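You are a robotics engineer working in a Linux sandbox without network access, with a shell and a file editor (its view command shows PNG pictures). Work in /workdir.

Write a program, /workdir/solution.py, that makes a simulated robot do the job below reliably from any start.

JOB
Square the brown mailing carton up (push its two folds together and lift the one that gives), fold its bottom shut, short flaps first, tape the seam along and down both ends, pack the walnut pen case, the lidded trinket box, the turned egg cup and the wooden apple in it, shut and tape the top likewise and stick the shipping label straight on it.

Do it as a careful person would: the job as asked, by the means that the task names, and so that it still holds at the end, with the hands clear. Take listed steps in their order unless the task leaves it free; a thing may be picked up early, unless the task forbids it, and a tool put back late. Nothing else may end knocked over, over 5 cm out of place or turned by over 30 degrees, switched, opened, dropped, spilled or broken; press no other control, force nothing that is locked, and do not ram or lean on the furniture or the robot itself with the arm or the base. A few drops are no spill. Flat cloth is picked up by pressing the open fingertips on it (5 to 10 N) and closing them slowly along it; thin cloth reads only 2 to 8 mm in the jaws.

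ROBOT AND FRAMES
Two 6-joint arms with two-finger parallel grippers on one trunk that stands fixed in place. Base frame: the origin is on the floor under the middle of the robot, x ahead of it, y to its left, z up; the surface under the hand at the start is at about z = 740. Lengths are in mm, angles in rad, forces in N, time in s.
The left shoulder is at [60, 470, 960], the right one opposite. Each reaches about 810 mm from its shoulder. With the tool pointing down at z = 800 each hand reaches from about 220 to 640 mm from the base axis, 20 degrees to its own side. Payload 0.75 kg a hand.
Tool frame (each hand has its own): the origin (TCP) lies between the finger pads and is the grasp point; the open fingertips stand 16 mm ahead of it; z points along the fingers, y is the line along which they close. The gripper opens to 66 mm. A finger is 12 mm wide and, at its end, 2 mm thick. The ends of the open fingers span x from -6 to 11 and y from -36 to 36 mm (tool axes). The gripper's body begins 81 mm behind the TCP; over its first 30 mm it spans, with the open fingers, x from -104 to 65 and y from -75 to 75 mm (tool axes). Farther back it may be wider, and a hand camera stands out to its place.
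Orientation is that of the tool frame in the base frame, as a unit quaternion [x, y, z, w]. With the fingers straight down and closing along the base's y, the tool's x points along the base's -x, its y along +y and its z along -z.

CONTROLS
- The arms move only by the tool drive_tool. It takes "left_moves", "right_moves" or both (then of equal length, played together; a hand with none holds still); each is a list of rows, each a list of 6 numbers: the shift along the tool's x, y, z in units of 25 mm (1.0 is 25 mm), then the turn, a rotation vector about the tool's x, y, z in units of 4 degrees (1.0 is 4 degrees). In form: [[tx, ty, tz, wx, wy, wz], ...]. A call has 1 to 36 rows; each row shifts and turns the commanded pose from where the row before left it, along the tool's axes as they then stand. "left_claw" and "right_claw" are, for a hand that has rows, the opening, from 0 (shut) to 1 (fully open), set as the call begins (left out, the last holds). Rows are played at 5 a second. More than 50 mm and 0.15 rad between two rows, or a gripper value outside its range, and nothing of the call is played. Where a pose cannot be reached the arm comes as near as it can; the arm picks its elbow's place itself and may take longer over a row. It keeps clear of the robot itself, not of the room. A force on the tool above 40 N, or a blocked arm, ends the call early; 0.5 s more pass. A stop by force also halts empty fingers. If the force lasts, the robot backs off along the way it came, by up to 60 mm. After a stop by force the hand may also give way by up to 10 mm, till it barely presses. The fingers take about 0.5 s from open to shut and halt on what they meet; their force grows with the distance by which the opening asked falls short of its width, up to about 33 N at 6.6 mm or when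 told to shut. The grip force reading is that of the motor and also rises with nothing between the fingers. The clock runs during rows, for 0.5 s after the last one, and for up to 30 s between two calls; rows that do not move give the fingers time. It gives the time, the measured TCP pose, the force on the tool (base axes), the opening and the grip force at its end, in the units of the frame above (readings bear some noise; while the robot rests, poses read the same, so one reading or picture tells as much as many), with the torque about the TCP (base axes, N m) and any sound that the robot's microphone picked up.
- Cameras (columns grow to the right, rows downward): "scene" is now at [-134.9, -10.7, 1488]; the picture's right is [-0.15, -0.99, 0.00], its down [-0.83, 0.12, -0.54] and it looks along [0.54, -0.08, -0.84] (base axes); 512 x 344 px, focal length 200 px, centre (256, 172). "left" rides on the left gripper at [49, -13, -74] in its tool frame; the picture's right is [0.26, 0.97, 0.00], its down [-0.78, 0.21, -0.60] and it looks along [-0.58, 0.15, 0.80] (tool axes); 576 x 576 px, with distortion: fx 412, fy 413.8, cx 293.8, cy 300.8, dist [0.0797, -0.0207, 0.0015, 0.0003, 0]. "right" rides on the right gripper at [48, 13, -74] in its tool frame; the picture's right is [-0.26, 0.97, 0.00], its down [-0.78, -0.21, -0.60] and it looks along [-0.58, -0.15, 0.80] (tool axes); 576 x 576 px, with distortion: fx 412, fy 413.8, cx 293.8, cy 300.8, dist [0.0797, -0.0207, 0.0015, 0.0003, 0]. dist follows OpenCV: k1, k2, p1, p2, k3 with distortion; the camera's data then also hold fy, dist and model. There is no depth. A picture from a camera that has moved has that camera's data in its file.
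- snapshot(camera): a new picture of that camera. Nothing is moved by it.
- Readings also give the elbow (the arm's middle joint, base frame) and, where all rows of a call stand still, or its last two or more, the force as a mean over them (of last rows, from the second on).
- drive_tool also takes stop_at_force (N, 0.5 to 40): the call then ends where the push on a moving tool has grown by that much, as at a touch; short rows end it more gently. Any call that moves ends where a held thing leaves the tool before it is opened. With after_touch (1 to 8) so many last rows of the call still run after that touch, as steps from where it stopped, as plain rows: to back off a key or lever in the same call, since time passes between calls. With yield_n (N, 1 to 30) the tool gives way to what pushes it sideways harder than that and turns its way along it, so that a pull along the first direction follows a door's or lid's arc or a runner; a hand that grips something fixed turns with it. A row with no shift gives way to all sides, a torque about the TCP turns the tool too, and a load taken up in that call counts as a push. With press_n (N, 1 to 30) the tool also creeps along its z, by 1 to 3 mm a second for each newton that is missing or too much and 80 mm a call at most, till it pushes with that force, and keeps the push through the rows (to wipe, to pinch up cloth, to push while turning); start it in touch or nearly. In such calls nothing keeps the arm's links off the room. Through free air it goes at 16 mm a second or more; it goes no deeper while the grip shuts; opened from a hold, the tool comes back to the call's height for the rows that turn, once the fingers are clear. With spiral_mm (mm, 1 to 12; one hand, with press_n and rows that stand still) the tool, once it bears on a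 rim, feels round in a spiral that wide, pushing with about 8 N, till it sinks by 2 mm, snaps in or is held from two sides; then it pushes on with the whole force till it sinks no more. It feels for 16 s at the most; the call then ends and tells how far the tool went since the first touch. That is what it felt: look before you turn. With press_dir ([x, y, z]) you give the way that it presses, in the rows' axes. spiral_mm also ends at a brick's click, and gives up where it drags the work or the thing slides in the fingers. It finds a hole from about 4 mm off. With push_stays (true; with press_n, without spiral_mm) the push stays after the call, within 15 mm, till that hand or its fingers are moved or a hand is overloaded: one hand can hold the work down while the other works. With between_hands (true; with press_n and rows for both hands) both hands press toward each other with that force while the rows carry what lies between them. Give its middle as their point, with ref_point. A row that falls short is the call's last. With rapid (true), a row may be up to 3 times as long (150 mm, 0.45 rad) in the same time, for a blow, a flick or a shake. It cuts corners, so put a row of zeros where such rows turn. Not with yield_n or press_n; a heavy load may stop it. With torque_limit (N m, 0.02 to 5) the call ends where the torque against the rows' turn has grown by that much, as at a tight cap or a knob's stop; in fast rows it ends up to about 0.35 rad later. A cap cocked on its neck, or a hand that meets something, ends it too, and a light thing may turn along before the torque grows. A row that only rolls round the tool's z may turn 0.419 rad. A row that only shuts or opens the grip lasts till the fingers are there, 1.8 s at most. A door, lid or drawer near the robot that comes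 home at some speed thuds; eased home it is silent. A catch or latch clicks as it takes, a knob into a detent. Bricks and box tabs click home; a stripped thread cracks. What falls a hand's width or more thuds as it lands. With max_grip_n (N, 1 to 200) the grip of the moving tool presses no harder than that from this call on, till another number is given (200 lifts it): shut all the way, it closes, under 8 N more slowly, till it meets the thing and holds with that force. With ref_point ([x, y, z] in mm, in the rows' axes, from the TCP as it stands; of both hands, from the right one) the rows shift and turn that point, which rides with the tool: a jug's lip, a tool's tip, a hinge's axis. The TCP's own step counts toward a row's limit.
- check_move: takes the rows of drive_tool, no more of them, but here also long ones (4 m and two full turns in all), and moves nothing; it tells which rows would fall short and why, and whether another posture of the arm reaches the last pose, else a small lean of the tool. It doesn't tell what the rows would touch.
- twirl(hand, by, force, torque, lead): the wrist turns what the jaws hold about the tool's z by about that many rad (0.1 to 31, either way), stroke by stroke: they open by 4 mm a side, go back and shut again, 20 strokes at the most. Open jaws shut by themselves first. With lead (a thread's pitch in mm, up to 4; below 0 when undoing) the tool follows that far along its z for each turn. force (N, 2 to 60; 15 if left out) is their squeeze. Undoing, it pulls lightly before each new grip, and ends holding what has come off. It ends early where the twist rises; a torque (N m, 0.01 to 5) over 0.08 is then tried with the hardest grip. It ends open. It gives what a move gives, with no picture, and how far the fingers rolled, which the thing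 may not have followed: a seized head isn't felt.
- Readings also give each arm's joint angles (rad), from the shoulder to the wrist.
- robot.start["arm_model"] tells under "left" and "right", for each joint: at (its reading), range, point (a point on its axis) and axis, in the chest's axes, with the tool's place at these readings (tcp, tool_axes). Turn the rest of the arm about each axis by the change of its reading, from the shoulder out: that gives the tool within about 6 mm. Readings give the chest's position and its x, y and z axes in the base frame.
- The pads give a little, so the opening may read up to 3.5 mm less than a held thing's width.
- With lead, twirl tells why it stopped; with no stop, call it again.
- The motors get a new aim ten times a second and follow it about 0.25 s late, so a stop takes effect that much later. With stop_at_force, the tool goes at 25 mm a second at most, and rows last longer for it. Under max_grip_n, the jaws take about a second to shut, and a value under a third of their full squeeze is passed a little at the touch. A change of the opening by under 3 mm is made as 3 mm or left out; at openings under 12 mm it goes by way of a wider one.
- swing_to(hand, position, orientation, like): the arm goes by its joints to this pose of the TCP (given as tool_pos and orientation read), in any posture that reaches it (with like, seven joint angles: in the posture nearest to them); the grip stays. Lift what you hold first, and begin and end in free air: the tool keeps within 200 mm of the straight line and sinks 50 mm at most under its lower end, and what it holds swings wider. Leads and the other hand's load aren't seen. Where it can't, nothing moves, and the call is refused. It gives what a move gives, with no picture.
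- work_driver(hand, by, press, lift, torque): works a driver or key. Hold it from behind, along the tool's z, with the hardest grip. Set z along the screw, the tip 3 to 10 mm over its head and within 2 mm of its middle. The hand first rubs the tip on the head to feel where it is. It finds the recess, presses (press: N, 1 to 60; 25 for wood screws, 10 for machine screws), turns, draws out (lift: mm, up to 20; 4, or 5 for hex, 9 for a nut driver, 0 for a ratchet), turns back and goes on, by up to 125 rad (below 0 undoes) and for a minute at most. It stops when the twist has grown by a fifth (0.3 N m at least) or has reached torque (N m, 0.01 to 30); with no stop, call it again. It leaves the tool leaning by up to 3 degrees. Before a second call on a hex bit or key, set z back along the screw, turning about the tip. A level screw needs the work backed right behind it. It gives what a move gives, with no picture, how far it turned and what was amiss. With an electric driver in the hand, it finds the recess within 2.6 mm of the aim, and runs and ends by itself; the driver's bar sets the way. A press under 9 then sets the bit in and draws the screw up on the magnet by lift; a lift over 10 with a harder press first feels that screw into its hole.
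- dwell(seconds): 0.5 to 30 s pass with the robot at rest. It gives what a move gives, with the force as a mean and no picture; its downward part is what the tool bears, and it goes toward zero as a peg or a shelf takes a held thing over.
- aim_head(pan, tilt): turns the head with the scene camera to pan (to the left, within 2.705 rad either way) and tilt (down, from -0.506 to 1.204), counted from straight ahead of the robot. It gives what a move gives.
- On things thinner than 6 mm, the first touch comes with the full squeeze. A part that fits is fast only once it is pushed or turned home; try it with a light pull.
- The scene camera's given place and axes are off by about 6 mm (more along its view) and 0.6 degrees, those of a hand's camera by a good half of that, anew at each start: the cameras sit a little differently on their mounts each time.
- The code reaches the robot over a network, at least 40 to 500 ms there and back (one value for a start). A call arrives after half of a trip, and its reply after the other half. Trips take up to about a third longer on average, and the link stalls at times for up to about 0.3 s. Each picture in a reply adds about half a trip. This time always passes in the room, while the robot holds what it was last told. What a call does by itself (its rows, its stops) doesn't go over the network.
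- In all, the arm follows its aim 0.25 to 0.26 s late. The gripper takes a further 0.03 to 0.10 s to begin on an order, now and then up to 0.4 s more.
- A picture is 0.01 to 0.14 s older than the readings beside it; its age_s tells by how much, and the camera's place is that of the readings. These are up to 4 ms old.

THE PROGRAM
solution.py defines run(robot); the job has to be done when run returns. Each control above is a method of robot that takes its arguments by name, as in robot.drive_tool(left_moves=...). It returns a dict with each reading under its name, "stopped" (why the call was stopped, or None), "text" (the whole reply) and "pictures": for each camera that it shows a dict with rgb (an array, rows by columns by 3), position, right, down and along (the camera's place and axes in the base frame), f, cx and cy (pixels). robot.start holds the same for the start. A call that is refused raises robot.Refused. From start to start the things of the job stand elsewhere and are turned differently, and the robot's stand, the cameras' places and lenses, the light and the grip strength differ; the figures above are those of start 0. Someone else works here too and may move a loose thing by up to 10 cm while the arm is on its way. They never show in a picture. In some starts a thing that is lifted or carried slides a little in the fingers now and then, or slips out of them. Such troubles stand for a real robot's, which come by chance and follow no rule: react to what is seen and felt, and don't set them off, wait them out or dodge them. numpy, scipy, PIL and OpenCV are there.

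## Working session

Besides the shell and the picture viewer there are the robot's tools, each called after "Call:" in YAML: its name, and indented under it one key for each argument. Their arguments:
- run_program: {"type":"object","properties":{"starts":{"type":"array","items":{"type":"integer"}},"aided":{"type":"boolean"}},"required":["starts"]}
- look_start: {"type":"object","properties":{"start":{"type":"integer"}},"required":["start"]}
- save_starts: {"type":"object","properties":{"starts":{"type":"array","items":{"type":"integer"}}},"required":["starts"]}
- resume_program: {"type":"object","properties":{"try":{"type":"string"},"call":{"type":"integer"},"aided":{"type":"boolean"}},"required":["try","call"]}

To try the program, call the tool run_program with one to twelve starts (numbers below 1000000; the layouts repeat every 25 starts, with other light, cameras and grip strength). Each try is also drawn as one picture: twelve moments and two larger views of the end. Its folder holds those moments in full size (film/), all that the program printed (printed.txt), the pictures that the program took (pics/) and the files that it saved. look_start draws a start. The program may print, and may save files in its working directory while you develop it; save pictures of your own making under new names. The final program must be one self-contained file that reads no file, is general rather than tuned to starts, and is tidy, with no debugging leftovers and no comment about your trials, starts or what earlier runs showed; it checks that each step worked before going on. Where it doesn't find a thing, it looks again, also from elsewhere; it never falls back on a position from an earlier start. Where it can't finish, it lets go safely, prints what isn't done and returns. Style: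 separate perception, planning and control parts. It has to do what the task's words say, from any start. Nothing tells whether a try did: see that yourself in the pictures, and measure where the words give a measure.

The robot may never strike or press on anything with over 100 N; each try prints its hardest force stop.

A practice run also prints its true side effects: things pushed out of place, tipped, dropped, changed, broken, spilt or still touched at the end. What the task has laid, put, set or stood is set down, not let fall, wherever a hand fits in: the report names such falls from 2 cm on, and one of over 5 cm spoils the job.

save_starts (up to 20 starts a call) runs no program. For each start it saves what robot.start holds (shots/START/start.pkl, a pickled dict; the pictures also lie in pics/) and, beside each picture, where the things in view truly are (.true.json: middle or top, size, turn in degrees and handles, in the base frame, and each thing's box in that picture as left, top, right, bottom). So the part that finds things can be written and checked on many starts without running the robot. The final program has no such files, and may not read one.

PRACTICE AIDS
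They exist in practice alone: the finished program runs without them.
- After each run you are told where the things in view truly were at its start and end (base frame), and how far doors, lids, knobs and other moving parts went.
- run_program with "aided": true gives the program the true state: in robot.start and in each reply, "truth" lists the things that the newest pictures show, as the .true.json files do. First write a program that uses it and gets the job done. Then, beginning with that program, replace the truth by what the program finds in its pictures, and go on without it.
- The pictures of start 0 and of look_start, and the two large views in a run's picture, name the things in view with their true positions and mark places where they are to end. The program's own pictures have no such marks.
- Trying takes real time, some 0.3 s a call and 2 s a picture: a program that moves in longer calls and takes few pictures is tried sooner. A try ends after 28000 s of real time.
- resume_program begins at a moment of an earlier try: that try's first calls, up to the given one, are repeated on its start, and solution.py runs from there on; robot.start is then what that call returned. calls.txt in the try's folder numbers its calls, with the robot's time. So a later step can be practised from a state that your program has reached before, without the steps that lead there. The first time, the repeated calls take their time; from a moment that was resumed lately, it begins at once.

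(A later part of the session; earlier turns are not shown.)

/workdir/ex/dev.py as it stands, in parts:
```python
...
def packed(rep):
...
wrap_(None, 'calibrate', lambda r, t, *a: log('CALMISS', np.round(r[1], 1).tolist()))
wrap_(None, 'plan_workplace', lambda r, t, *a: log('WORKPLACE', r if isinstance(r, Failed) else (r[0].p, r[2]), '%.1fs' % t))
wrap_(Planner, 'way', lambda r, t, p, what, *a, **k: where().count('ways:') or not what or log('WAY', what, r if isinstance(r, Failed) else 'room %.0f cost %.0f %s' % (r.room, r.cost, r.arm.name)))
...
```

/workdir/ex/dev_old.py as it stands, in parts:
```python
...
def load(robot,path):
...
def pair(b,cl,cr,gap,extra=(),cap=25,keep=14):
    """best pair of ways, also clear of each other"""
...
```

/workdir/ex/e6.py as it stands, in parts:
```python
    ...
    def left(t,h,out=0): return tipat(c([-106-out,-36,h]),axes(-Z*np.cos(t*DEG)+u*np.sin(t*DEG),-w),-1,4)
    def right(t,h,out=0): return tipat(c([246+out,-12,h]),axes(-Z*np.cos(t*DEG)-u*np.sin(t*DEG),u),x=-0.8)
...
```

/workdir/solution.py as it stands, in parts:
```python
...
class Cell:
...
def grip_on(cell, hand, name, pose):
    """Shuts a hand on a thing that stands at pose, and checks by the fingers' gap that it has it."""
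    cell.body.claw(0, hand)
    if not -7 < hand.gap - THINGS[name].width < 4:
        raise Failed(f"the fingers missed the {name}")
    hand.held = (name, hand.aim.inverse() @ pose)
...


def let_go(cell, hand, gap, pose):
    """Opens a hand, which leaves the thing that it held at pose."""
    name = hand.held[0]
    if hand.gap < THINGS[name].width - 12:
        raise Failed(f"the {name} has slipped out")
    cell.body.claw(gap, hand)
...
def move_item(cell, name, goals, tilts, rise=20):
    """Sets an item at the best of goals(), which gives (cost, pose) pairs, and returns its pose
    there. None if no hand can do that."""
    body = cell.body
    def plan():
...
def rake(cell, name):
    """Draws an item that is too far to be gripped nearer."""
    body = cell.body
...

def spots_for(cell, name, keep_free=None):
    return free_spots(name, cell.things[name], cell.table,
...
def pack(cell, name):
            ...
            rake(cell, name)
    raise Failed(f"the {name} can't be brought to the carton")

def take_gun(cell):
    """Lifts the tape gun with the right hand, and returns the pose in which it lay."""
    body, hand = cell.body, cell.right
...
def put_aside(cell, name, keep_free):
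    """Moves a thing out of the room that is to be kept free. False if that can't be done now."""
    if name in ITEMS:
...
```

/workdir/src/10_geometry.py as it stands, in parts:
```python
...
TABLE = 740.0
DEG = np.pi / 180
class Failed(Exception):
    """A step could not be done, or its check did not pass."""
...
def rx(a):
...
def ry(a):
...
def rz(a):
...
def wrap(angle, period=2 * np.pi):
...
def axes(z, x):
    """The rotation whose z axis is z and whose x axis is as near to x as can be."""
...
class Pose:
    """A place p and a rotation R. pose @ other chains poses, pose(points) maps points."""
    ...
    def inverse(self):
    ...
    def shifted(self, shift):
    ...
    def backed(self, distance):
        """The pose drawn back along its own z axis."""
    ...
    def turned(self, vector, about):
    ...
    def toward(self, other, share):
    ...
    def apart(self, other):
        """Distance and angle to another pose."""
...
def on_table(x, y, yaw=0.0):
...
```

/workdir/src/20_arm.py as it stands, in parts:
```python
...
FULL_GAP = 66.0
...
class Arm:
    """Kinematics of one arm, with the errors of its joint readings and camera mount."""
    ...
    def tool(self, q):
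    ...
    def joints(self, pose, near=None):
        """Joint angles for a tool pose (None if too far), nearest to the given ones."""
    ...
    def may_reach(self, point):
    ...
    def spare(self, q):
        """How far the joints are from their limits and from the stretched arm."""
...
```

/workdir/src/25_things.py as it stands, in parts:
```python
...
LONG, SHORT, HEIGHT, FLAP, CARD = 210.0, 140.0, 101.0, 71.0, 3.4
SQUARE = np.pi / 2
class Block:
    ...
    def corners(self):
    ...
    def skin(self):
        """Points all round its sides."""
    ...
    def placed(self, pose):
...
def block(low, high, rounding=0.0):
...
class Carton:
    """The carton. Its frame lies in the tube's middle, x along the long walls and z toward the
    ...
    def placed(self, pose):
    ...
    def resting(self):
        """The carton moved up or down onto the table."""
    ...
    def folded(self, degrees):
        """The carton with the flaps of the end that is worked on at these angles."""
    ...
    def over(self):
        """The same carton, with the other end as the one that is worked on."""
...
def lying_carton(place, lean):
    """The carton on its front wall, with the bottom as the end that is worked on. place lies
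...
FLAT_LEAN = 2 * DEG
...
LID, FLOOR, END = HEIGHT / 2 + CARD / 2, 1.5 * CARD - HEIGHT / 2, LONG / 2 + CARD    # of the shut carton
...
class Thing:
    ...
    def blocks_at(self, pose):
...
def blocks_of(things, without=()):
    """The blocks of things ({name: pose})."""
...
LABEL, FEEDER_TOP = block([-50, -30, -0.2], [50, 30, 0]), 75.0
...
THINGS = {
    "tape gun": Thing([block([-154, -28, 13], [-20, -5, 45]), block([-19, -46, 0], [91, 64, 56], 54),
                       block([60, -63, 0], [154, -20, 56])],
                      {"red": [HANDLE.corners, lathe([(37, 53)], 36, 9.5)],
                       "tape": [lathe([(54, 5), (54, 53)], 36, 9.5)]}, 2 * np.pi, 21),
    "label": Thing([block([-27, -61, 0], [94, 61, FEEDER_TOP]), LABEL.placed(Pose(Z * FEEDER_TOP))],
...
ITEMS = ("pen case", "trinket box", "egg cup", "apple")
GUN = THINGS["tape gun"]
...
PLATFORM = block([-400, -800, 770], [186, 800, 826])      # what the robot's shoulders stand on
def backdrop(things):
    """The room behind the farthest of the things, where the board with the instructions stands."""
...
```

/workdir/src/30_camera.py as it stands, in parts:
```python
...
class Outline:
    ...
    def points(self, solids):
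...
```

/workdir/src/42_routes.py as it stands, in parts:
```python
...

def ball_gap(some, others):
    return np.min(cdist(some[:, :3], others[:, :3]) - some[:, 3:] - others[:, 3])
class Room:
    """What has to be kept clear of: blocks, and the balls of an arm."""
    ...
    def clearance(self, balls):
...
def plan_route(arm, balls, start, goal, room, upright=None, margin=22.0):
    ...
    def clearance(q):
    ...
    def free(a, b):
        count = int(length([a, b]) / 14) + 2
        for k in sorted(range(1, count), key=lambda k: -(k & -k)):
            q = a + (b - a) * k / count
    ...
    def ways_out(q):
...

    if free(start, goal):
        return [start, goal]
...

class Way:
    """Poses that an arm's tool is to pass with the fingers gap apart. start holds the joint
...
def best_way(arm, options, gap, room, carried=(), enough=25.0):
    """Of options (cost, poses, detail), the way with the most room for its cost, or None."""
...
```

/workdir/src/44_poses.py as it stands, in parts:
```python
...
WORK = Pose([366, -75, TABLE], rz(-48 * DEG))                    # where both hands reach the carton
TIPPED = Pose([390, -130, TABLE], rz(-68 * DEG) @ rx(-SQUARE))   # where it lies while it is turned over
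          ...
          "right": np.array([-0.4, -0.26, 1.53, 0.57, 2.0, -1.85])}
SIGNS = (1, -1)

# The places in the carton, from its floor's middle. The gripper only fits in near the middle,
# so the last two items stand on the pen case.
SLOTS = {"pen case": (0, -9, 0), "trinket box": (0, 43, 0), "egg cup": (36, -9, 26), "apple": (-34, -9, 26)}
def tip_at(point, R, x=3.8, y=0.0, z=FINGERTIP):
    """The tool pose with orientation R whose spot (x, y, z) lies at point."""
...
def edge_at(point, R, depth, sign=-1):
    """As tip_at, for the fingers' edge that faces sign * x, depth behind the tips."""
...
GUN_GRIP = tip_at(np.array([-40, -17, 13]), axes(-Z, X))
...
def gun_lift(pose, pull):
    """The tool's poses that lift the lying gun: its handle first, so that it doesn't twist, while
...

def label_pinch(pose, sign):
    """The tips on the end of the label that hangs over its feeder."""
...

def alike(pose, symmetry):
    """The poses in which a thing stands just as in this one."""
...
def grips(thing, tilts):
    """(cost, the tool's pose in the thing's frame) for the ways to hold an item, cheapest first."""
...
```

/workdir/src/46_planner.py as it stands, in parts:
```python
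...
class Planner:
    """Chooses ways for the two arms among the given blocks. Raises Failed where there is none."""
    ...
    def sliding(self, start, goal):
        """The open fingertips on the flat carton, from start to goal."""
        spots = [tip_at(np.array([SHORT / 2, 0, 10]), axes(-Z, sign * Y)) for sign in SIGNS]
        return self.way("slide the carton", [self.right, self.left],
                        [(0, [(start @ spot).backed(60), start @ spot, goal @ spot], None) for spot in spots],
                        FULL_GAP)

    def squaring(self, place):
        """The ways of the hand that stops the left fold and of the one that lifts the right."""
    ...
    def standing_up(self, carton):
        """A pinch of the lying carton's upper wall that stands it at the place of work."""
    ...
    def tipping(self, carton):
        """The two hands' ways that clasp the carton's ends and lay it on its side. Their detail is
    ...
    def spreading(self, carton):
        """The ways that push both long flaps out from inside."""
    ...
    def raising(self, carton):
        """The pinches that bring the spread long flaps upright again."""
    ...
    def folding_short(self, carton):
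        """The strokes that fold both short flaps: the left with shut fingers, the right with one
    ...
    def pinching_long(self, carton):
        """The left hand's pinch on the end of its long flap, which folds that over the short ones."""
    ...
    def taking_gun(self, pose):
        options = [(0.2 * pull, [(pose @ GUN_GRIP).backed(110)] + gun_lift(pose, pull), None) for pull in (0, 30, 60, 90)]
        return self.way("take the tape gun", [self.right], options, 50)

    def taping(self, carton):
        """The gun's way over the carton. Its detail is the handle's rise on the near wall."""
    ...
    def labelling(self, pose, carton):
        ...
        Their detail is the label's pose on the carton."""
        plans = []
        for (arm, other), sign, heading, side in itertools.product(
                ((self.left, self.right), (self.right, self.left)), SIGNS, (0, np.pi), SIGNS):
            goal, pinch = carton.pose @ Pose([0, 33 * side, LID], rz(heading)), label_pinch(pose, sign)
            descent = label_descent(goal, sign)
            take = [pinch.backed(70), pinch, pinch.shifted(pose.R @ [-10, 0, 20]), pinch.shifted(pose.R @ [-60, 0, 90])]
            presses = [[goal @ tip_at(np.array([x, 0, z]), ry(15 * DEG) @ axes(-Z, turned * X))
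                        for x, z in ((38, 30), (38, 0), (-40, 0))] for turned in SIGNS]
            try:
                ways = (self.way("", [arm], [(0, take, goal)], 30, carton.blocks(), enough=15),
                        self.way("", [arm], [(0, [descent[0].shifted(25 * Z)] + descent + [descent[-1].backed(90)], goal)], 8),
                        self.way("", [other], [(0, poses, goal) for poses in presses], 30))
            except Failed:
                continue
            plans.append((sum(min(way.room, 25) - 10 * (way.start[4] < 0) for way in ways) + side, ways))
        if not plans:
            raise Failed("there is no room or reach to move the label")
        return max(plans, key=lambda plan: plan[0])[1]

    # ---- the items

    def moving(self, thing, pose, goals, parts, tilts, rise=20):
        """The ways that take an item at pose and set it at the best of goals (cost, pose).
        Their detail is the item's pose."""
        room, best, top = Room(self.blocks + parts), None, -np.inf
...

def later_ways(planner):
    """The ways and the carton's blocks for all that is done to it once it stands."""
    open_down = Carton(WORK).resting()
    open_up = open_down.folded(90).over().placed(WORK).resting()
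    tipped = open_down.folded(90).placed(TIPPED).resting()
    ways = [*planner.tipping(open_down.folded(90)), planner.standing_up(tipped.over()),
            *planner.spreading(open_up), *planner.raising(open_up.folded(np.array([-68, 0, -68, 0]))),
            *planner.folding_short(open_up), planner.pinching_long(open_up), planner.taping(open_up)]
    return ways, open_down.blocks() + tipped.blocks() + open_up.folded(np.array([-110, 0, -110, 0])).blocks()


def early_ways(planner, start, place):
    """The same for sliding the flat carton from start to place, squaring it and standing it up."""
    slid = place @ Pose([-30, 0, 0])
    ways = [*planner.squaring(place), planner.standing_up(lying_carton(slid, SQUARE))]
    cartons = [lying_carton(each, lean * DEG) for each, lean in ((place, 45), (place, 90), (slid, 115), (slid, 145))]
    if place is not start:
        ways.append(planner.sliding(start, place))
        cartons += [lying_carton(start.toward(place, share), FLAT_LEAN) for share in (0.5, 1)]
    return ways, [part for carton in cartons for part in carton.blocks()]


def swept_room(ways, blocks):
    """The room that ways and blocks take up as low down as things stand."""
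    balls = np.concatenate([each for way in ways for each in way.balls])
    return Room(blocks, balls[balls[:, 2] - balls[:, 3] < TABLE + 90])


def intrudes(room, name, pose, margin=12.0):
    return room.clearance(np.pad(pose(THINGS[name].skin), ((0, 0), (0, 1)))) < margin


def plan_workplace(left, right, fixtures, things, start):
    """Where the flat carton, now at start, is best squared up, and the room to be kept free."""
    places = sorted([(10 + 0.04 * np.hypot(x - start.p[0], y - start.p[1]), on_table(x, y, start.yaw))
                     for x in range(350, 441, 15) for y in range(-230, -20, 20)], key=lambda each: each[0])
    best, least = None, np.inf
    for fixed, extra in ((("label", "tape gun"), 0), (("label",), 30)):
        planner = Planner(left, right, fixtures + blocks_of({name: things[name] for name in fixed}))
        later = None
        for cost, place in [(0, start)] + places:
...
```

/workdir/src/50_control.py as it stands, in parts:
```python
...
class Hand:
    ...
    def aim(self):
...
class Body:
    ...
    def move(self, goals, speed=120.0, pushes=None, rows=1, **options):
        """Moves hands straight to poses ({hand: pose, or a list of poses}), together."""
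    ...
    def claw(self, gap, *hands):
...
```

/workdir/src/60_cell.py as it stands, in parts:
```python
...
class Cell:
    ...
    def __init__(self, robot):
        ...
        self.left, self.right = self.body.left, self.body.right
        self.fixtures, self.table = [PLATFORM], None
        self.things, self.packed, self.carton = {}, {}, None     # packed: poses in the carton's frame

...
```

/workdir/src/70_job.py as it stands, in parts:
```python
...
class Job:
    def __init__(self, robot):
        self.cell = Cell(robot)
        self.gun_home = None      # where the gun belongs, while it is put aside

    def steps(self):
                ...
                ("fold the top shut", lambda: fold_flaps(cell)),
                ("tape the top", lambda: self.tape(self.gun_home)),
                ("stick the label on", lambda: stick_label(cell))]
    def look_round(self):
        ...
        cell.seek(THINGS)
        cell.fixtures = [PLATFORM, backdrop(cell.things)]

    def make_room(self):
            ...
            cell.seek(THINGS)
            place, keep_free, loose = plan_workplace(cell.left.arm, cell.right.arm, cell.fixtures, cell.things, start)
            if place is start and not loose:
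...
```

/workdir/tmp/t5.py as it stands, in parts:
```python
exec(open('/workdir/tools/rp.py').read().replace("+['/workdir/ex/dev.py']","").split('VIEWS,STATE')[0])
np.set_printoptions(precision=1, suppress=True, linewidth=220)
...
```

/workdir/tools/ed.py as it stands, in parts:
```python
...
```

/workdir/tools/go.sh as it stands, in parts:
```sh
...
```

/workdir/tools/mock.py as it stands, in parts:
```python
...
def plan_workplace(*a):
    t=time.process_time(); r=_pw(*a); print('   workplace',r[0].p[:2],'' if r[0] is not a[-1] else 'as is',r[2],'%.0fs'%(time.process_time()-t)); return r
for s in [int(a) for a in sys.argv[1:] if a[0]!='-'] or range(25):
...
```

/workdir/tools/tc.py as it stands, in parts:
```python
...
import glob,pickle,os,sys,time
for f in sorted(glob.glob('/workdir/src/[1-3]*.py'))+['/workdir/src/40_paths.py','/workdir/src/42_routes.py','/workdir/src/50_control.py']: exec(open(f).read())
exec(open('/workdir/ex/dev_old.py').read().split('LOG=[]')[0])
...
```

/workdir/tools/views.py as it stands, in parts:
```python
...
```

```bash
cd /workdir && python3 - <<'E'
exec(open('tools/ed.py').read())
s=open('src/42_routes.py').read()
a=s.index('    if free(start, goal):'); b=s.index('class Way:')
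s=s[:a]+'''    def shortened(corners):
        kept = [0]
        while kept[-1] < len(corners) - 1:
            kept.append(next(k for k in range(len(corners) - 1, 0, -1)
                             if k == kept[-1] + 1 or free(corners[kept[-1]], corners[k])))
        return [corners[k] for k in kept]

    if free(start, goal):
        return [start, goal]
    trees = [list(ways_out(start)), list(ways_out(goal))]
    for first, last in sorted(itertools.product(*trees), key=lambda pair: length(pair[0] + pair[1][::-1])):
        if free(first[-1], last[-1]):
            return first + last[::-1]

    # Trees of ways grow from both ends, toward postures chosen by chance, till they meet.
    rng, found = np.random.default_rng(0), []
    for attempt in range(4000):
        tree, opposite = trees if attempt % 2 else trees[::-1]
        spread = np.array([0.5, 0.5, 0.5, 0.9, 0.7, 1.0]) * min(0.5 + attempt / 800, 1.5)
        target = start + (goal - start) * rng.uniform() + spread * rng.normal(size=6) - [0, 0.3, 0, 0, 0, 0]
        branch = min(tree, key=lambda way: length([way[-1], target]))
        q = branch[-1] + (target - branch[-1]) * min(1, rng.uniform(60, 400) / length([branch[-1], target]))
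        if arm.spare(q) > 0.02 and abs(q[4]) > 0.25 and free(branch[-1], q):
            tree.append(branch + [q])
            mate = min(opposite, key=lambda way: length([way[-1], q]))
            if free(q, mate[-1]):
                found.append(shortened((tree[-1] + mate[::-1])[::1 if attempt % 2 else -1]))
        if len(found) >= 5 or found and attempt > 600:
            return min(found, key=length)
    raise Failed(f"the {arm.name} arm finds no clear way to {np.round(arm.tool(goal).p)}")


'''+s[b:]
s=s.replace('''        for k in sorted(range(1, count), key=lambda k: -(k & -k)):''','''        for k in sorted(range(1, count + 1), key=lambda k: (k < count, -(k & -k))):''')
open('src/42_routes.py','w').write(s)

sub('46','''        options = [(0.2 * pull, [(pose @ GUN_GRIP).backed(110)] + gun_lift(pose, pull), None) for pull in (0, 30, 60, 90)]
        return self.way("take the tape gun", [self.right], options, 50)
''','''        """The way that lifts the gun. Its detail is the gun's pose once the fingers have shut,
        which turns it a little where the wrist can't roll to suit it."""
        options = []
        for pull, twist in itertools.product((0, 30, 60, 90), (0, 4, -4, 8, -8, 12, -12)):
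            held = pose.turned(Z * twist * DEG, pose(GUN_GRIP.p))
            options.append((0.1 * pull + abs(twist), [(held @ GUN_GRIP).backed(110)] + gun_lift(held, pull), held))
        return self.way("take the tape gun", [self.right], options, 50, enough=15)
''')

s=open('src/44_poses.py').read()
a=s.index('def label_pinch'); b=s.index('def alike')
s=s[:a]+'''def label_pinch(pose, side, sign):
    """The tips on the end of the label that hangs over its feeder, coming from that side of it."""
    R = ry(28 * DEG) @ rz(side * DEG) @ axes(X, sign * Y)
    return pose @ tip_at(np.array([-30 - abs(side) / 15, 0, FEEDER_TOP]), R)


def label_descent(pose, side, sign):
    """The tool's poses that bring the label's far end down first, then the rest, to pose."""
    length, R = 80 + abs(side) / 15, ry(25 * DEG) @ rz(side * DEG) @ axes(X, sign * Y)
    return [pose @ tip_at(np.array([50 - length * np.cos(a), 0, 2 + length * np.sin(a)]), R)
            for a in np.linspace(40, 3 + abs(side) / 6, 5) * DEG]


'''+s[b:]
open('src/44_poses.py','w').write(s)

s=open('src/46_planner.py').read()
a=s.index('        plans = []\n        for (arm, other), sign, heading'); b=s.index('    # ---- the items')
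s=s[:a]+'''        plans = []
        for (arm, other), sign, side in itertools.product(((self.left, self.right), (self.right, self.left)),
                                                          SIGNS, (0, 15, -15, 30, -30, 45, -45, 60, -60)):
            pinch = label_pinch(pose, side, sign)
            takes = [(0.2 * (70 - back), [pinch.backed(back), pinch, pinch.shifted(pose.R @ [-8, 0, 20]),
                                          pinch.shifted(100 * Z).backed(back - 20)], None) for back in (70, 40)]
            take = best_way(arm, takes, 30, Room(self.blocks + carton.blocks()), enough=15)
            for heading, flap in itertools.product((0, np.pi), SIGNS) if take else ():
                goal = carton.pose @ Pose([0, 33 * flap, LID], rz(heading))
                descent = label_descent(goal, side, sign)
                lay = best_way(arm, [(0, [descent[0].shifted(25 * Z)] + descent + [descent[-1].backed(90)], goal)],
                               8, Room(self.blocks))
                presses = [(0, [goal @ tip_at(np.array([x, 0, z]), ry(15 * DEG) @ axes(-Z, turned * X))
                                for x, z in ((38, 30), (38, 0), (-40, 0))], goal) for turned in SIGNS]
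                press = best_way(other, presses, 30, Room(self.blocks))
                if lay and press and ball_gap(lay.balls[-2], press.balls[1]) > 5:
                    ways = take, lay, press
                    merit = sum(min(way.room, 15) - way.cost - 4 * (way.start[4] < 0) for way in ways)
                    plans.append((merit - 0.15 * abs(side) + flap, ways))
        if not plans:
            raise Failed("there is no room or reach to move the label")
        return max(plans, key=lambda plan: plan[0])[1]

'''+s[b:]
a=s.index('    def moving(self'); b=s.index('# ====',a)
s=s[:a]+'''    def takes(self, thing, pose, room, tilts):
        """(the tool's pose on the item, way) for the ways to take it, cheapest first. A way's detail
        is the item's pose."""
        for (cost, grip), arm in itertools.product(grips(thing, tilts), (self.right, self.left)):
            options = ((cost, [(each @ grip).backed(105), each @ grip, (each @ grip).shifted(45 * Z)], each)
                       for each in alike(pose, thing.symmetry) if arm.may_reach(pose.p))
            take = best_way(arm, options, min(thing.width + 18, FULL_GAP), room, enough=12)
            if take:
                yield grip, take

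    def moving(self, thing, pose, goals, parts, tilts, rise=20):
        """The ways that take an item at pose and set it at the best of goals (cost, pose), or None."""
        room, best, top = Room(self.blocks + parts), None, -np.inf
        goals = [(cost, each) for cost, goal in goals for each in alike(goal, thing.symmetry)]
        for grip, take in self.takes(thing, pose, room, tilts) if goals else ():
            if 24 - take.cost - goals[0][0] <= top:
                break
            options = ((cost, [(each @ grip).shifted(35 * Z).backed(rise), (each @ grip).shifted(35 * Z),
                               each @ grip, (each @ grip).backed(rise + 45)], each)
                       for cost, each in goals if take.arm.may_reach(each.p))
            put = best_way(take.arm, options, thing.width + 8, room, enough=12)
            if put and put.start[4] * take.start[4] > 0:
                score = min(take.room, 12) + min(put.room, 12) - take.cost - put.cost
                if score > top:
                    best, top = (take, put), score
        return best

    def raking(self, thing, pose, parts):
        """The way of open fingers that draw a long item nearer by its far edge. Its detail holds
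        the item's poses on the way."""
        room, options = Room(self.blocks + parts), []
        for each, distance in itertools.product(alike(pose, np.pi), (130, 100, 70, 45, 25)):
            pull = -distance * each.R[:, 1]
            track = [each.shifted(pull * share) for share in np.linspace(0, 1, 5)]
            gain = np.linalg.norm(each.p - self.right.shoulder) - np.linalg.norm(track[-1].p - self.right.shoulder)
            if gain > 0.3 * distance and room.clearance(points(np.concatenate([on(thing.skin) for on in track[1:]]))) > 6:
                for tilt, sign in itertools.product((25, 33, 41, 48), SIGNS):
                    edge = edge_at(each([0, 20, 26]), each.R @ rx(tilt * DEG) @ axes(-Z, sign * Y), 18, -sign)
                    behind = edge.shifted(12 * each.R[:, 1])
                    options.append((0.3 * tilt - 0.15 * gain + 10, [behind.shifted(60 * Z), behind, edge.shifted(pull),
                                                                   behind.shifted(pull + 60 * Z)], track))
        return self.way("draw the item nearer", [self.right, self.left], options, FULL_GAP, parts)


'''+s[b:]
a=s.index('def later_ways')
s=s[:a]+'''def later_ways(planner):
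    """The ways and the carton's blocks for all that is done to it once it stands."""
    open_down = Carton(WORK).resting()
    open_up = open_down.folded(90).over().placed(WORK).resting()
    tipped = open_down.folded(90).placed(TIPPED).resting()
    ways = [*planner.tipping(open_down.folded(90)), planner.standing_up(tipped.over()),
            *planner.spreading(open_up), *planner.raising(open_up.folded(SPREAD)),
            *planner.folding_short(open_up), planner.pinching_long(open_up), planner.taping(open_up)]
    under_flaps = block([-END - 15, -SHORT - 15, 0], [END + 15, SHORT + 15, HEIGHT]).placed(WORK)
    return ways, open_down.blocks() + tipped.blocks() + [under_flaps]


def early_ways(planner, start, place):
    """The same for sliding the flat carton from start to place, squaring it and standing it up."""
    slid = place @ Pose([-30, 0, 0])
    ways = [*planner.squaring(place), planner.standing_up(lying_carton(slid, SQUARE))]
    cartons = [lying_carton(each, lean * DEG) for each, lean in ((place, 45), (place, 90), (slid, 115), (slid, 145))]
    if place is not start:
        ways.append(planner.sliding(start, place))
        cartons += [lying_carton(start.toward(place, share), FLAT_LEAN) for share in (0.35, 0.7, 1)]
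    return ways, [part for carton in cartons for part in carton.blocks()]


def swept_room(ways, blocks):
    """The room that ways and blocks take up as low down as things stand."""
    balls = np.concatenate([each for way in ways for each in way.balls])
    return Room(blocks, balls[balls[:, 2] - balls[:, 3] < TABLE + 90])


def intrudes(room, name, pose, margin=12.0):
    return room.clearance(points(pose(THINGS[name].skin))) < margin


def plan_workplace(left, right, fixtures, things, start):
    """Where the flat carton, now at start, is best squared up: that place, and the ways and
    blocks that need room for it."""
    bare = Planner(left, right, fixtures + blocks_of(things, ITEMS))
    stuck = ["label"] + [name for name in ITEMS
                         if not any(bare.takes(THINGS[name], things[name], Room(bare.blocks), ALL_GRIPS))]
    turns = np.unique(np.clip(wrap(-85 * DEG - start.yaw), *np.outer([-1, 1], [0, 10, 20, 30]) * DEG))
    places = sorted([(8 + 0.04 * np.hypot(x - start.p[0], y - start.p[1]) + 0.3 * abs(by) / DEG,
                      on_table(x, y, start.yaw + by))
                     for x in range(370, 441, 12) for y in range(-230, -79, 15) for by in turns],
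                    key=lambda each: each[0])
    best, least = None, np.inf
    for fixed, extra in ((stuck + ["tape gun"], 0), (stuck, 30)):
        planner = Planner(left, right, fixtures + blocks_of({name: things[name] for name in fixed}))
        later = None
        for cost, place in [(0, start)] + places:
            if extra + cost >= least:
                break
            try:
                ways, blocks = early_ways(planner, start, place)
                later = later or later_ways(planner)
            except Failed:
                continue
            if not any(intrudes(Room(blocks), name, things[name], 6) for name in fixed):
                room = swept_room(ways + later[0], blocks + later[1])
                loose = [name for name in things if name not in fixed and intrudes(room, name, things[name])]
                cost += extra + 3 * len(loose) + 2 * max(0, 15 - min(way.room for way in ways))
                if cost < least:
                    best, least = (place, ways + later[0], blocks + later[1], loose), cost
    if best is None:
        raise Failed("there is no place to square the carton up")
    return best


def free_spots(name, pose, table, rooms, count=30):
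    """(cost, pose) for the best places on the table, clear of rooms, where a thing that is now at
    pose could stand. Cheap are those that the right arm, which packs, reaches with ease."""
    thing, shoulder, spots = THINGS[name], Arm("right").shoulder, []
    for x, y in itertools.product(range(240, 660, 20), range(-800, 400, 20)):
        outward = np.array([x, y]) - shoulder[:2]
        cost = np.clip(0.08 * (np.linalg.norm(outward) - 520), 0, 12) + 0.006 * np.hypot(x - pose.p[0], y - pose.p[1])
        yaws = np.arctan2(*outward[::-1]) + np.array([0, 0.5, -0.5, SQUARE]) if name == "pen case" else [pose.yaw]
        spots += [(cost + k, on_table(x, y, yaw)) for k, yaw in enumerate(yaws)]
    rim = cv2.convexHull(np.float32(thing.skin[:, :2]))[:, 0]
    free = ((cost, spot) for cost, spot in sorted(spots, key=lambda each: each[0])
            if all(cv2.pointPolygonTest(table, tuple(spot([*xy, 0])[:2]), True) > 4 for xy in rim)
            and not any(intrudes(room, name, spot, 22) for room in rooms))
    return list(itertools.islice(free, count))


'''
open('src/46_planner.py','w').write(s)
sub('42','''def ball_gap(some''','''def points(places):
    """Places as balls without a radius."""
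    return np.pad(places, ((0, 0), (0, 1)))


def ball_gap(some''')
for f in ('42','46'): sub(f,'points(','dots(',0)
sub('44','''SIGNS = (1, -1)
''','''SIGNS = (1, -1)
SPREAD = np.array([-68, 0, -68, 0])                              # the flaps while the carton is packed
UPRIGHT_GRIPS, ALL_GRIPS = (0, 8, 14, 20, 28), (0, 10, 20, 30, 40, 50)    # tilts of the tool
''')
sub('64','folded(np.array([-68, 0, -68, 0]))','folded(SPREAD)')
sub('46','''        spots = [tip_at(np.array([SHORT / 2, 0, 10]), axes(-Z, sign * Y)) for sign in SIGNS]
        return self.way("slide the carton", [self.right, self.left],
                        [(0, [(start @ spot).backed(60), start @ spot, goal @ spot], None) for spot in spots],
                        FULL_GAP)
''','''        spots = [tip_at(np.array([SHORT / 2, 0, 10]), axes(-Z, sign * Y)) for sign in SIGNS]
        options = [(0, [(start @ spot).backed(60), start @ spot, goal @ spot], None) for spot in spots]
        return self.way("slide the carton", [self.right, self.left], options, FULL_GAP)
''')
E
cat > src/62_handling.py <<'E'
# ======================================================================================
# The job: handling the loose things
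# ======================================================================================


def grip_on(cell, hand, name, pose):
    """Shuts a hand on a thing that stands at pose, and checks by the fingers' gap that it has it."""
    cell.body.claw(0, hand)
    if not -7 < hand.gap - THINGS[name].width < 4:
        raise Failed(f"the fingers missed the {name}")
    hand.held = (name, hand.aim.inverse() @ pose)
    del cell.things[name]


def let_go(cell, hand, gap, pose):
    """Opens a hand, which leaves the thing that it held at pose."""
    name = hand.held[0]
    if hand.gap < THINGS[name].width - 12:
        raise Failed(f"the {name} has slipped out")
    cell.body.claw(gap, hand)
    hand.held = hand.load = None
    cell.things[name] = pose


def item_ways(cell, name, goals, tilts, rise=20, without=()):
    carton = cell.carton
    if carton.flaps[0, 0] < -45 * DEG:    # spread flaps give way
        carton = carton.folded(1.2 * SPREAD)
    return cell.planner([name, *without]).moving(THINGS[name], cell.things[name], goals,
                                                 cell.carton_blocks(carton), tilts, rise)


def move_item(cell, name, goals, tilts, rise=20):
    """Sets an item at the best of goals(), which gives (cost, pose) pairs, and returns its pose
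    there. None if no hand can do that."""
    body = cell.body
    ways = item_ways(cell, name, goals(), tilts, rise)
    if ways:
        cell.look_closely(name, cell.alone(ways[0]))
        ways = item_ways(cell, name, goals(), tilts, rise)
    if not ways:
        return None
    take, put = ways
    hand = cell.alone(take)
    body.move({hand: take[1].backed(45)})
    body.settle(hand)
    body.move({hand: take[1]}, 50)
    body.settle(hand)
    grip_on(cell, hand, name, take.detail)
    body.move({hand: take[2]}, 80)
    cell.begin(put)
    body.move({hand: put[1]}, 80)
    body.settle(hand)
    body.move({hand: put[2].shifted(0.5 * Z)}, 30)
    let_go(cell, hand, put.gap, put.detail)
    body.move({hand: put[3]}, 80)
    return put.detail


def rake(cell, name):
    """Draws an item that is too far to be gripped nearer."""
    body = cell.body
    for look in (True, False):
        way = cell.planner([name]).raking(THINGS[name], cell.things[name], cell.carton_blocks())
        hand = cell.alone(way)
        if look:
            cell.look_closely(name, hand)
    body.move({hand: way[1]}, 50)
    body.settle(hand)
    body.trace({hand: way[2]}, 14, (6, 6))
    cell.things[name] = way.detail[-1]
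    body.move({hand: way[3]}, 60, pushes={hand: 0 * Z})


def take_gun(cell):
    """Lifts the tape gun with the right hand, and returns the pose in which it lay."""
    body, hand = cell.body, cell.right
    cell.sight("tape gun", cell.eyes.view())
    for look in (True, False):
        pose = cell.things["tape gun"]
        way = cell.planner(["tape gun"]).taking_gun(pose)
        cell.begin(way)
        if look:
            cell.look_closely("tape gun", hand)
    body.move({hand: way[1].backed(35)})
    body.settle(hand)
    body.move({hand: way[1]}, 40)
    body.settle(hand)
    grip_on(cell, hand, "tape gun", way.detail)
    hand.load = (5.0, hand.held[1]([25, 0, 29]))
    body.move({hand: way[2:]}, 60)
    return pose


def lay_gun(cell, pose):
    body, hand = cell.body, cell.right
    way = cell.planner().taking_gun(pose)
    cell.go(hand, hand.arm.joints(way[-1], way.start))
    body.settle(hand)
    body.move({hand: [way[3], way[2]]}, 50)
    hand.load = (2.0, hand.load[1])
    body.move({hand: way[1]}, 40)
    hand.load = None
    body.press({hand: 0 * Z}, 2)
    let_go(cell, hand, way.gap, way.detail)
    body.move({hand: way[0]})


def spots_for(cell, name, keep_free=None):
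    """Free places for a thing. The gun's own place is none of them."""
    taken = blocks_of(cell.things, [name]) + cell.carton_blocks() + cell.fixtures
    if name != "tape gun":
        taken += GUN.blocks_at(cell.gun_home)
    return free_spots(name, cell.things[name], cell.table, [Room(taken)] + [keep_free] * bool(keep_free))


def put_aside(cell, name, keep_free):
    """Moves a thing out of the room that is to be kept free. False if that can't be done now."""
    if name in ITEMS:
        return bool(move_item(cell, name, lambda: spots_for(cell, name, keep_free), ALL_GRIPS))
    for _, spot in spots_for(cell, name, keep_free):
        try:
            cell.planner([name]).taking_gun(spot)
        except Failed:
            continue
        take_gun(cell)
        lay_gun(cell, spot)
        return True
    return False


def clear(cell, keep_free, names):
    """Puts the named things aside, and with them the items that hem them in."""
    names = list(names)
    hemming = [name for name in ITEMS if name in cell.things and name not in names
               and any(cell.things[name].apart(cell.things[other])[0] < 120 for other in names)]
    while names:
        moved = next((name for name in names + hemming if put_aside(cell, name, keep_free)), None)
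        if moved is None:
            raise Failed(f"there is no way to put the {names[0]} aside")
        (names if moved in names else hemming).remove(moved)


def pack(cell, name):
    """Puts an item in its place in the carton. If need be it is first brought to a handier place,
    and other items are cleared out of its way."""
    thing, shoulder = THINGS[name], cell.right.arm.shoulder

    def slot():
        return [(0, cell.carton.pose @ Pose(np.add(SLOTS[name], FLOOR * Z)))]

    def handier():
        now = cell.things[name].p
        return [(cost, spot) for cost, spot in spots_for(cell, name, count=400) if np.linalg.norm(spot.p - now) > 30
                and np.linalg.norm(spot.p - shoulder) < max(np.linalg.norm(now - shoulder) - 25, 560)]

    for _ in range(6):
        cell.park()
        cell.track()
        cell.seek([each for each in ITEMS if each not in cell.packed])
        pose = move_item(cell, name, slot, UPRIGHT_GRIPS, 100)
        if pose:
            cell.packed[name] = cell.carton.pose.inverse() @ cell.things.pop(name)
            return
        if move_item(cell, name, handier, ALL_GRIPS):
            continue
        ways, passed = item_ways(cell, name, handier(), ALL_GRIPS, without=ITEMS), [cell.things[name]]
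        if not ways and thing.symmetry:
            ways = [cell.planner(ITEMS).raking(thing, cell.things[name], cell.carton_blocks())]
            passed = ways[0].detail
        if not ways:
            break
        keep_free = swept_room(ways[:1], [part for each in passed for part in thing.blocks_at(each)])
        others = [each for each in ITEMS if each in cell.things and each != name
                  and intrudes(keep_free, each, cell.things[each])]
        if others:
            clear(cell, keep_free, others)
        elif thing.symmetry:
            rake(cell, name)
    raise Failed(f"the {name} can't be brought to the carton")


E
python3 - <<'E'
exec(open('/workdir/tools/ed.py').read())
sub('62','def spots_for(cell, name, keep_free=None):','def spots_for(cell, name, keep_free=None, count=30):')
sub('62','[keep_free] * bool(keep_free))','[keep_free] * bool(keep_free), count)')
sub('46','rooms, count=30):','rooms, count):')
sub('60','''        self.fixtures, self.table = [PLATFORM], None
''','''        self.fixtures, self.table, self.gun_home = [PLATFORM], None, None
''')
sub('70','''        self.gun_home = None      # where the gun belongs, while it is put aside
''','')
sub('70','''        cell.fixtures = [PLATFORM, backdrop(cell.things)]
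''','''        cell.fixtures, cell.gun_home = [PLATFORM, backdrop(cell.things)], cell.things["tape gun"]
''')
sub('70','self.tape(self.gun_home)','self.tape(cell.gun_home)')
s=open('/workdir/src/70_job.py').read()
a=s.index('            place, keep_free, loose'); b=s.index('            if place is not start:\n                slide')
s=s[:a]+'''            place, ways, blocks, loose = plan_workplace(cell.left.arm, cell.right.arm, cell.fixtures, cell.things, start)
            if place is start and not loose:
                return
            clear(cell, swept_room(ways, blocks), loose)
'''+s[b:]
open('/workdir/src/70_job.py','w').write(s)
sub('/workdir/tools/mock.py',"else 'as is',r[2],","else 'as is',round((r[0].yaw-a[-1].yaw)/DEG),r[3],")
sub('/workdir/ex/dev.py',"(r[0].p, r[2])","(r[0].p, r[0].yaw / DEG, r[3])")
E
cat > tools/mockall.sh <<'E'
#!/bin/sh
cd /workdir; export OMP_NUM_THREADS=1 OPENBLAS_NUM_THREADS=1; tools/build.sh
python3 tools/mock.py $(seq 0 2 24) > tmp/mock_a.txt 2>&1 & python3 tools/mock.py $(seq 1 2 23) > tmp/mock_b.txt 2>&1; wait
cat tmp/mock_a.txt tmp/mock_b.txt | grep -v 'as is 0 \[\]' | tr '\n' '~' | sed 's/~LAYOUT/\nL/g; s/~ */; /g; s/workplace//g; s/trinket box/tri/g; s/egg cup/egg/g; s/pen case/pen/g' | cut -c1-${1:-260}
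E
chmod +x tools/mockall.sh; time tools/mockall.sh
```

```text
LAYOUT 0;  [ 382. -200.]  10 ['tri', 'apple', 'egg'] 3s; OK calls 573 pics 116 t 1077 cpu 12
L 2;  [ 370. -155.]  0 ['apple', 'egg'] 2s; HIT right apple 0 take_gun:2032<tape:2525; HIT right apple 0 lay_gun:2041<tape:2528; HIT right pen -4 rake:2011<pack:2120; OK calls 583 pics 125 t 1095 cpu 14
L 4;  [ 405. -150.] as is 0 ['tri', 'apple', 'egg'] 2s; HIT right pen 0 rake:2011<pack:2120; OK calls 568 pics 121 t 1068 cpu 10
L 6;  [ 405. -150.] as is 0 ['tri', 'egg'] 1s; OK calls 564 pics 120 t 1079 cpu 12
L 8;  [ 382. -110.]  0 ['tri', 'apple', 'egg'] 2s; OK calls 570 pics 116 t 1070 cpu 10
L 10;  [ 370. -110.]  0 ['tri', 'apple'] 1s; OK calls 569 pics 120 t 1069 cpu 11
L 12;  [403.5 -98.3] as is 0 ['apple', 'egg'] 0s; HIT right pen 0 rake:2011<pack:2120; HIT right fixture -4 move_item:1986<pack:2106; OK calls 583 pics 130 t 1105 cpu 16
L 14;  [ 406.9 -146.4] as is 0 ['apple', 'egg'] 0s; HIT right pen -1 rake:2011<pack:2120; FAILED pack the tri : the tri can't be brought to the carton @ <lambda>:2495 > pack:2121
L 16;  [ 406. -230.]  0 ['tri', 'apple', 'egg'] 2s; OK calls 568 pics 116 t 1068 cpu 11
L 18;  [ 371.8 -153.9] as is 0 ['tri', 'pen', 'egg'] 1s; OK calls 563 pics 116 t 1069 cpu 12
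L 20;  [ 405. -150.] as is 0 ['tri', 'apple', 'egg'] 1s; OK calls 548 pics 111 t 1034 cpu 8
L 22;  [ 370. -215.]  0 ['tape gun', 'tri', 'apple', 'pen', 'egg'] 2s; FAILED make room : there is no way to put the tape gun aside @ make_room:2517 > clear:2081
L 24;  [ 405. -150.] as is 0 ['tri', 'apple', 'egg'] 1s; HIT right label -7 move_item:1991<put_aside:2061; HIT right label -6 begin:1833<move_item:1992; OK calls 558 pics 116 t 1053 cpu 10
L 1;  [ 393.1 -179.7] as is 0 ['tri', 'apple', 'pen'] 1s; FAILED make room : there is no way to put the pen aside @ make_room:2517 > clear:2081
L 3;  [382. -80.]  -10 ['tri', 'apple', 'egg'] 1s; FAILED pack the pen : there is no room or reach to draw the item nearer @ <lambda>:2495 > pack:2110 > raking:1475 > way:1250
L 5;  [ 370. -200.]  0 ['tri', 'apple'] 2s; OK calls 558 pics 115 t 1037 cpu 10
L 7;  [ 370. -170.]  0 ['tri', 'apple', 'egg'] 2s; OK calls 564 pics 111 t 1065 cpu 10
L 9;  [ 352.8 -176.9] as is 0 ['tri', 'apple', 'egg'] 2s; HIT right fixture -1 stand_up:2234<<module>:79; OK calls 560 pics 116 t 1064 cpu 11
L 11;  [ 406. -230.]  0 ['tri', 'apple', 'pen', 'egg'] 3s; OK calls 571 pics 112 t 1074 cpu 12
L 13;  [ 394. -125.]  0 ['tri', 'apple', 'egg'] 1s; FAILED pack the pen : there is no room or reach to draw the item nearer @ <lambda>:2495 > pack:2110 > raking:1475 > way:1250
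L 15;  [ 382. -125.]  0 ['tri', 'apple'] 2s; FAILED tape the bottom : there is no room or reach to take the tape gun @ tape:2525 > take_gun:2022 > taking_gun:1394 > way:1250
L 17;  [ 424.9 -131.4] as is 0 ['tri', 'apple', 'pen'] 1s; OK calls 549 pics 111 t 1030 cpu 8
L 19;  [ 418. -110.]  0 ['tape gun', 'egg'] 4s; FAILED pack the pen : there is no room or reach to draw the item nearer @ <lambda>:2495 > pack:2110 > raking:1475 > way:1250
L 21;  [ 389.7 -125.5] as is 0 ['tri', 'apple', 'egg'] 1s; HIT right pen -2 rake:2011<pack:2120; OK calls 567 pics 121 t 1068 cpu 10
L 23;  [ 382. -155.]  0 ['apple', 'pen', 'egg'] 2s; HIT right tape gun -4 move_item:1991<pack:2102; OK calls 556 pics 111 t 1041 cpu 10; 
real	2m19.514s
user	3m57.617s
sys	0m1.609s
```

```bash
cd /workdir && tools/go.sh "once=True"
```

```text
(no output)
```

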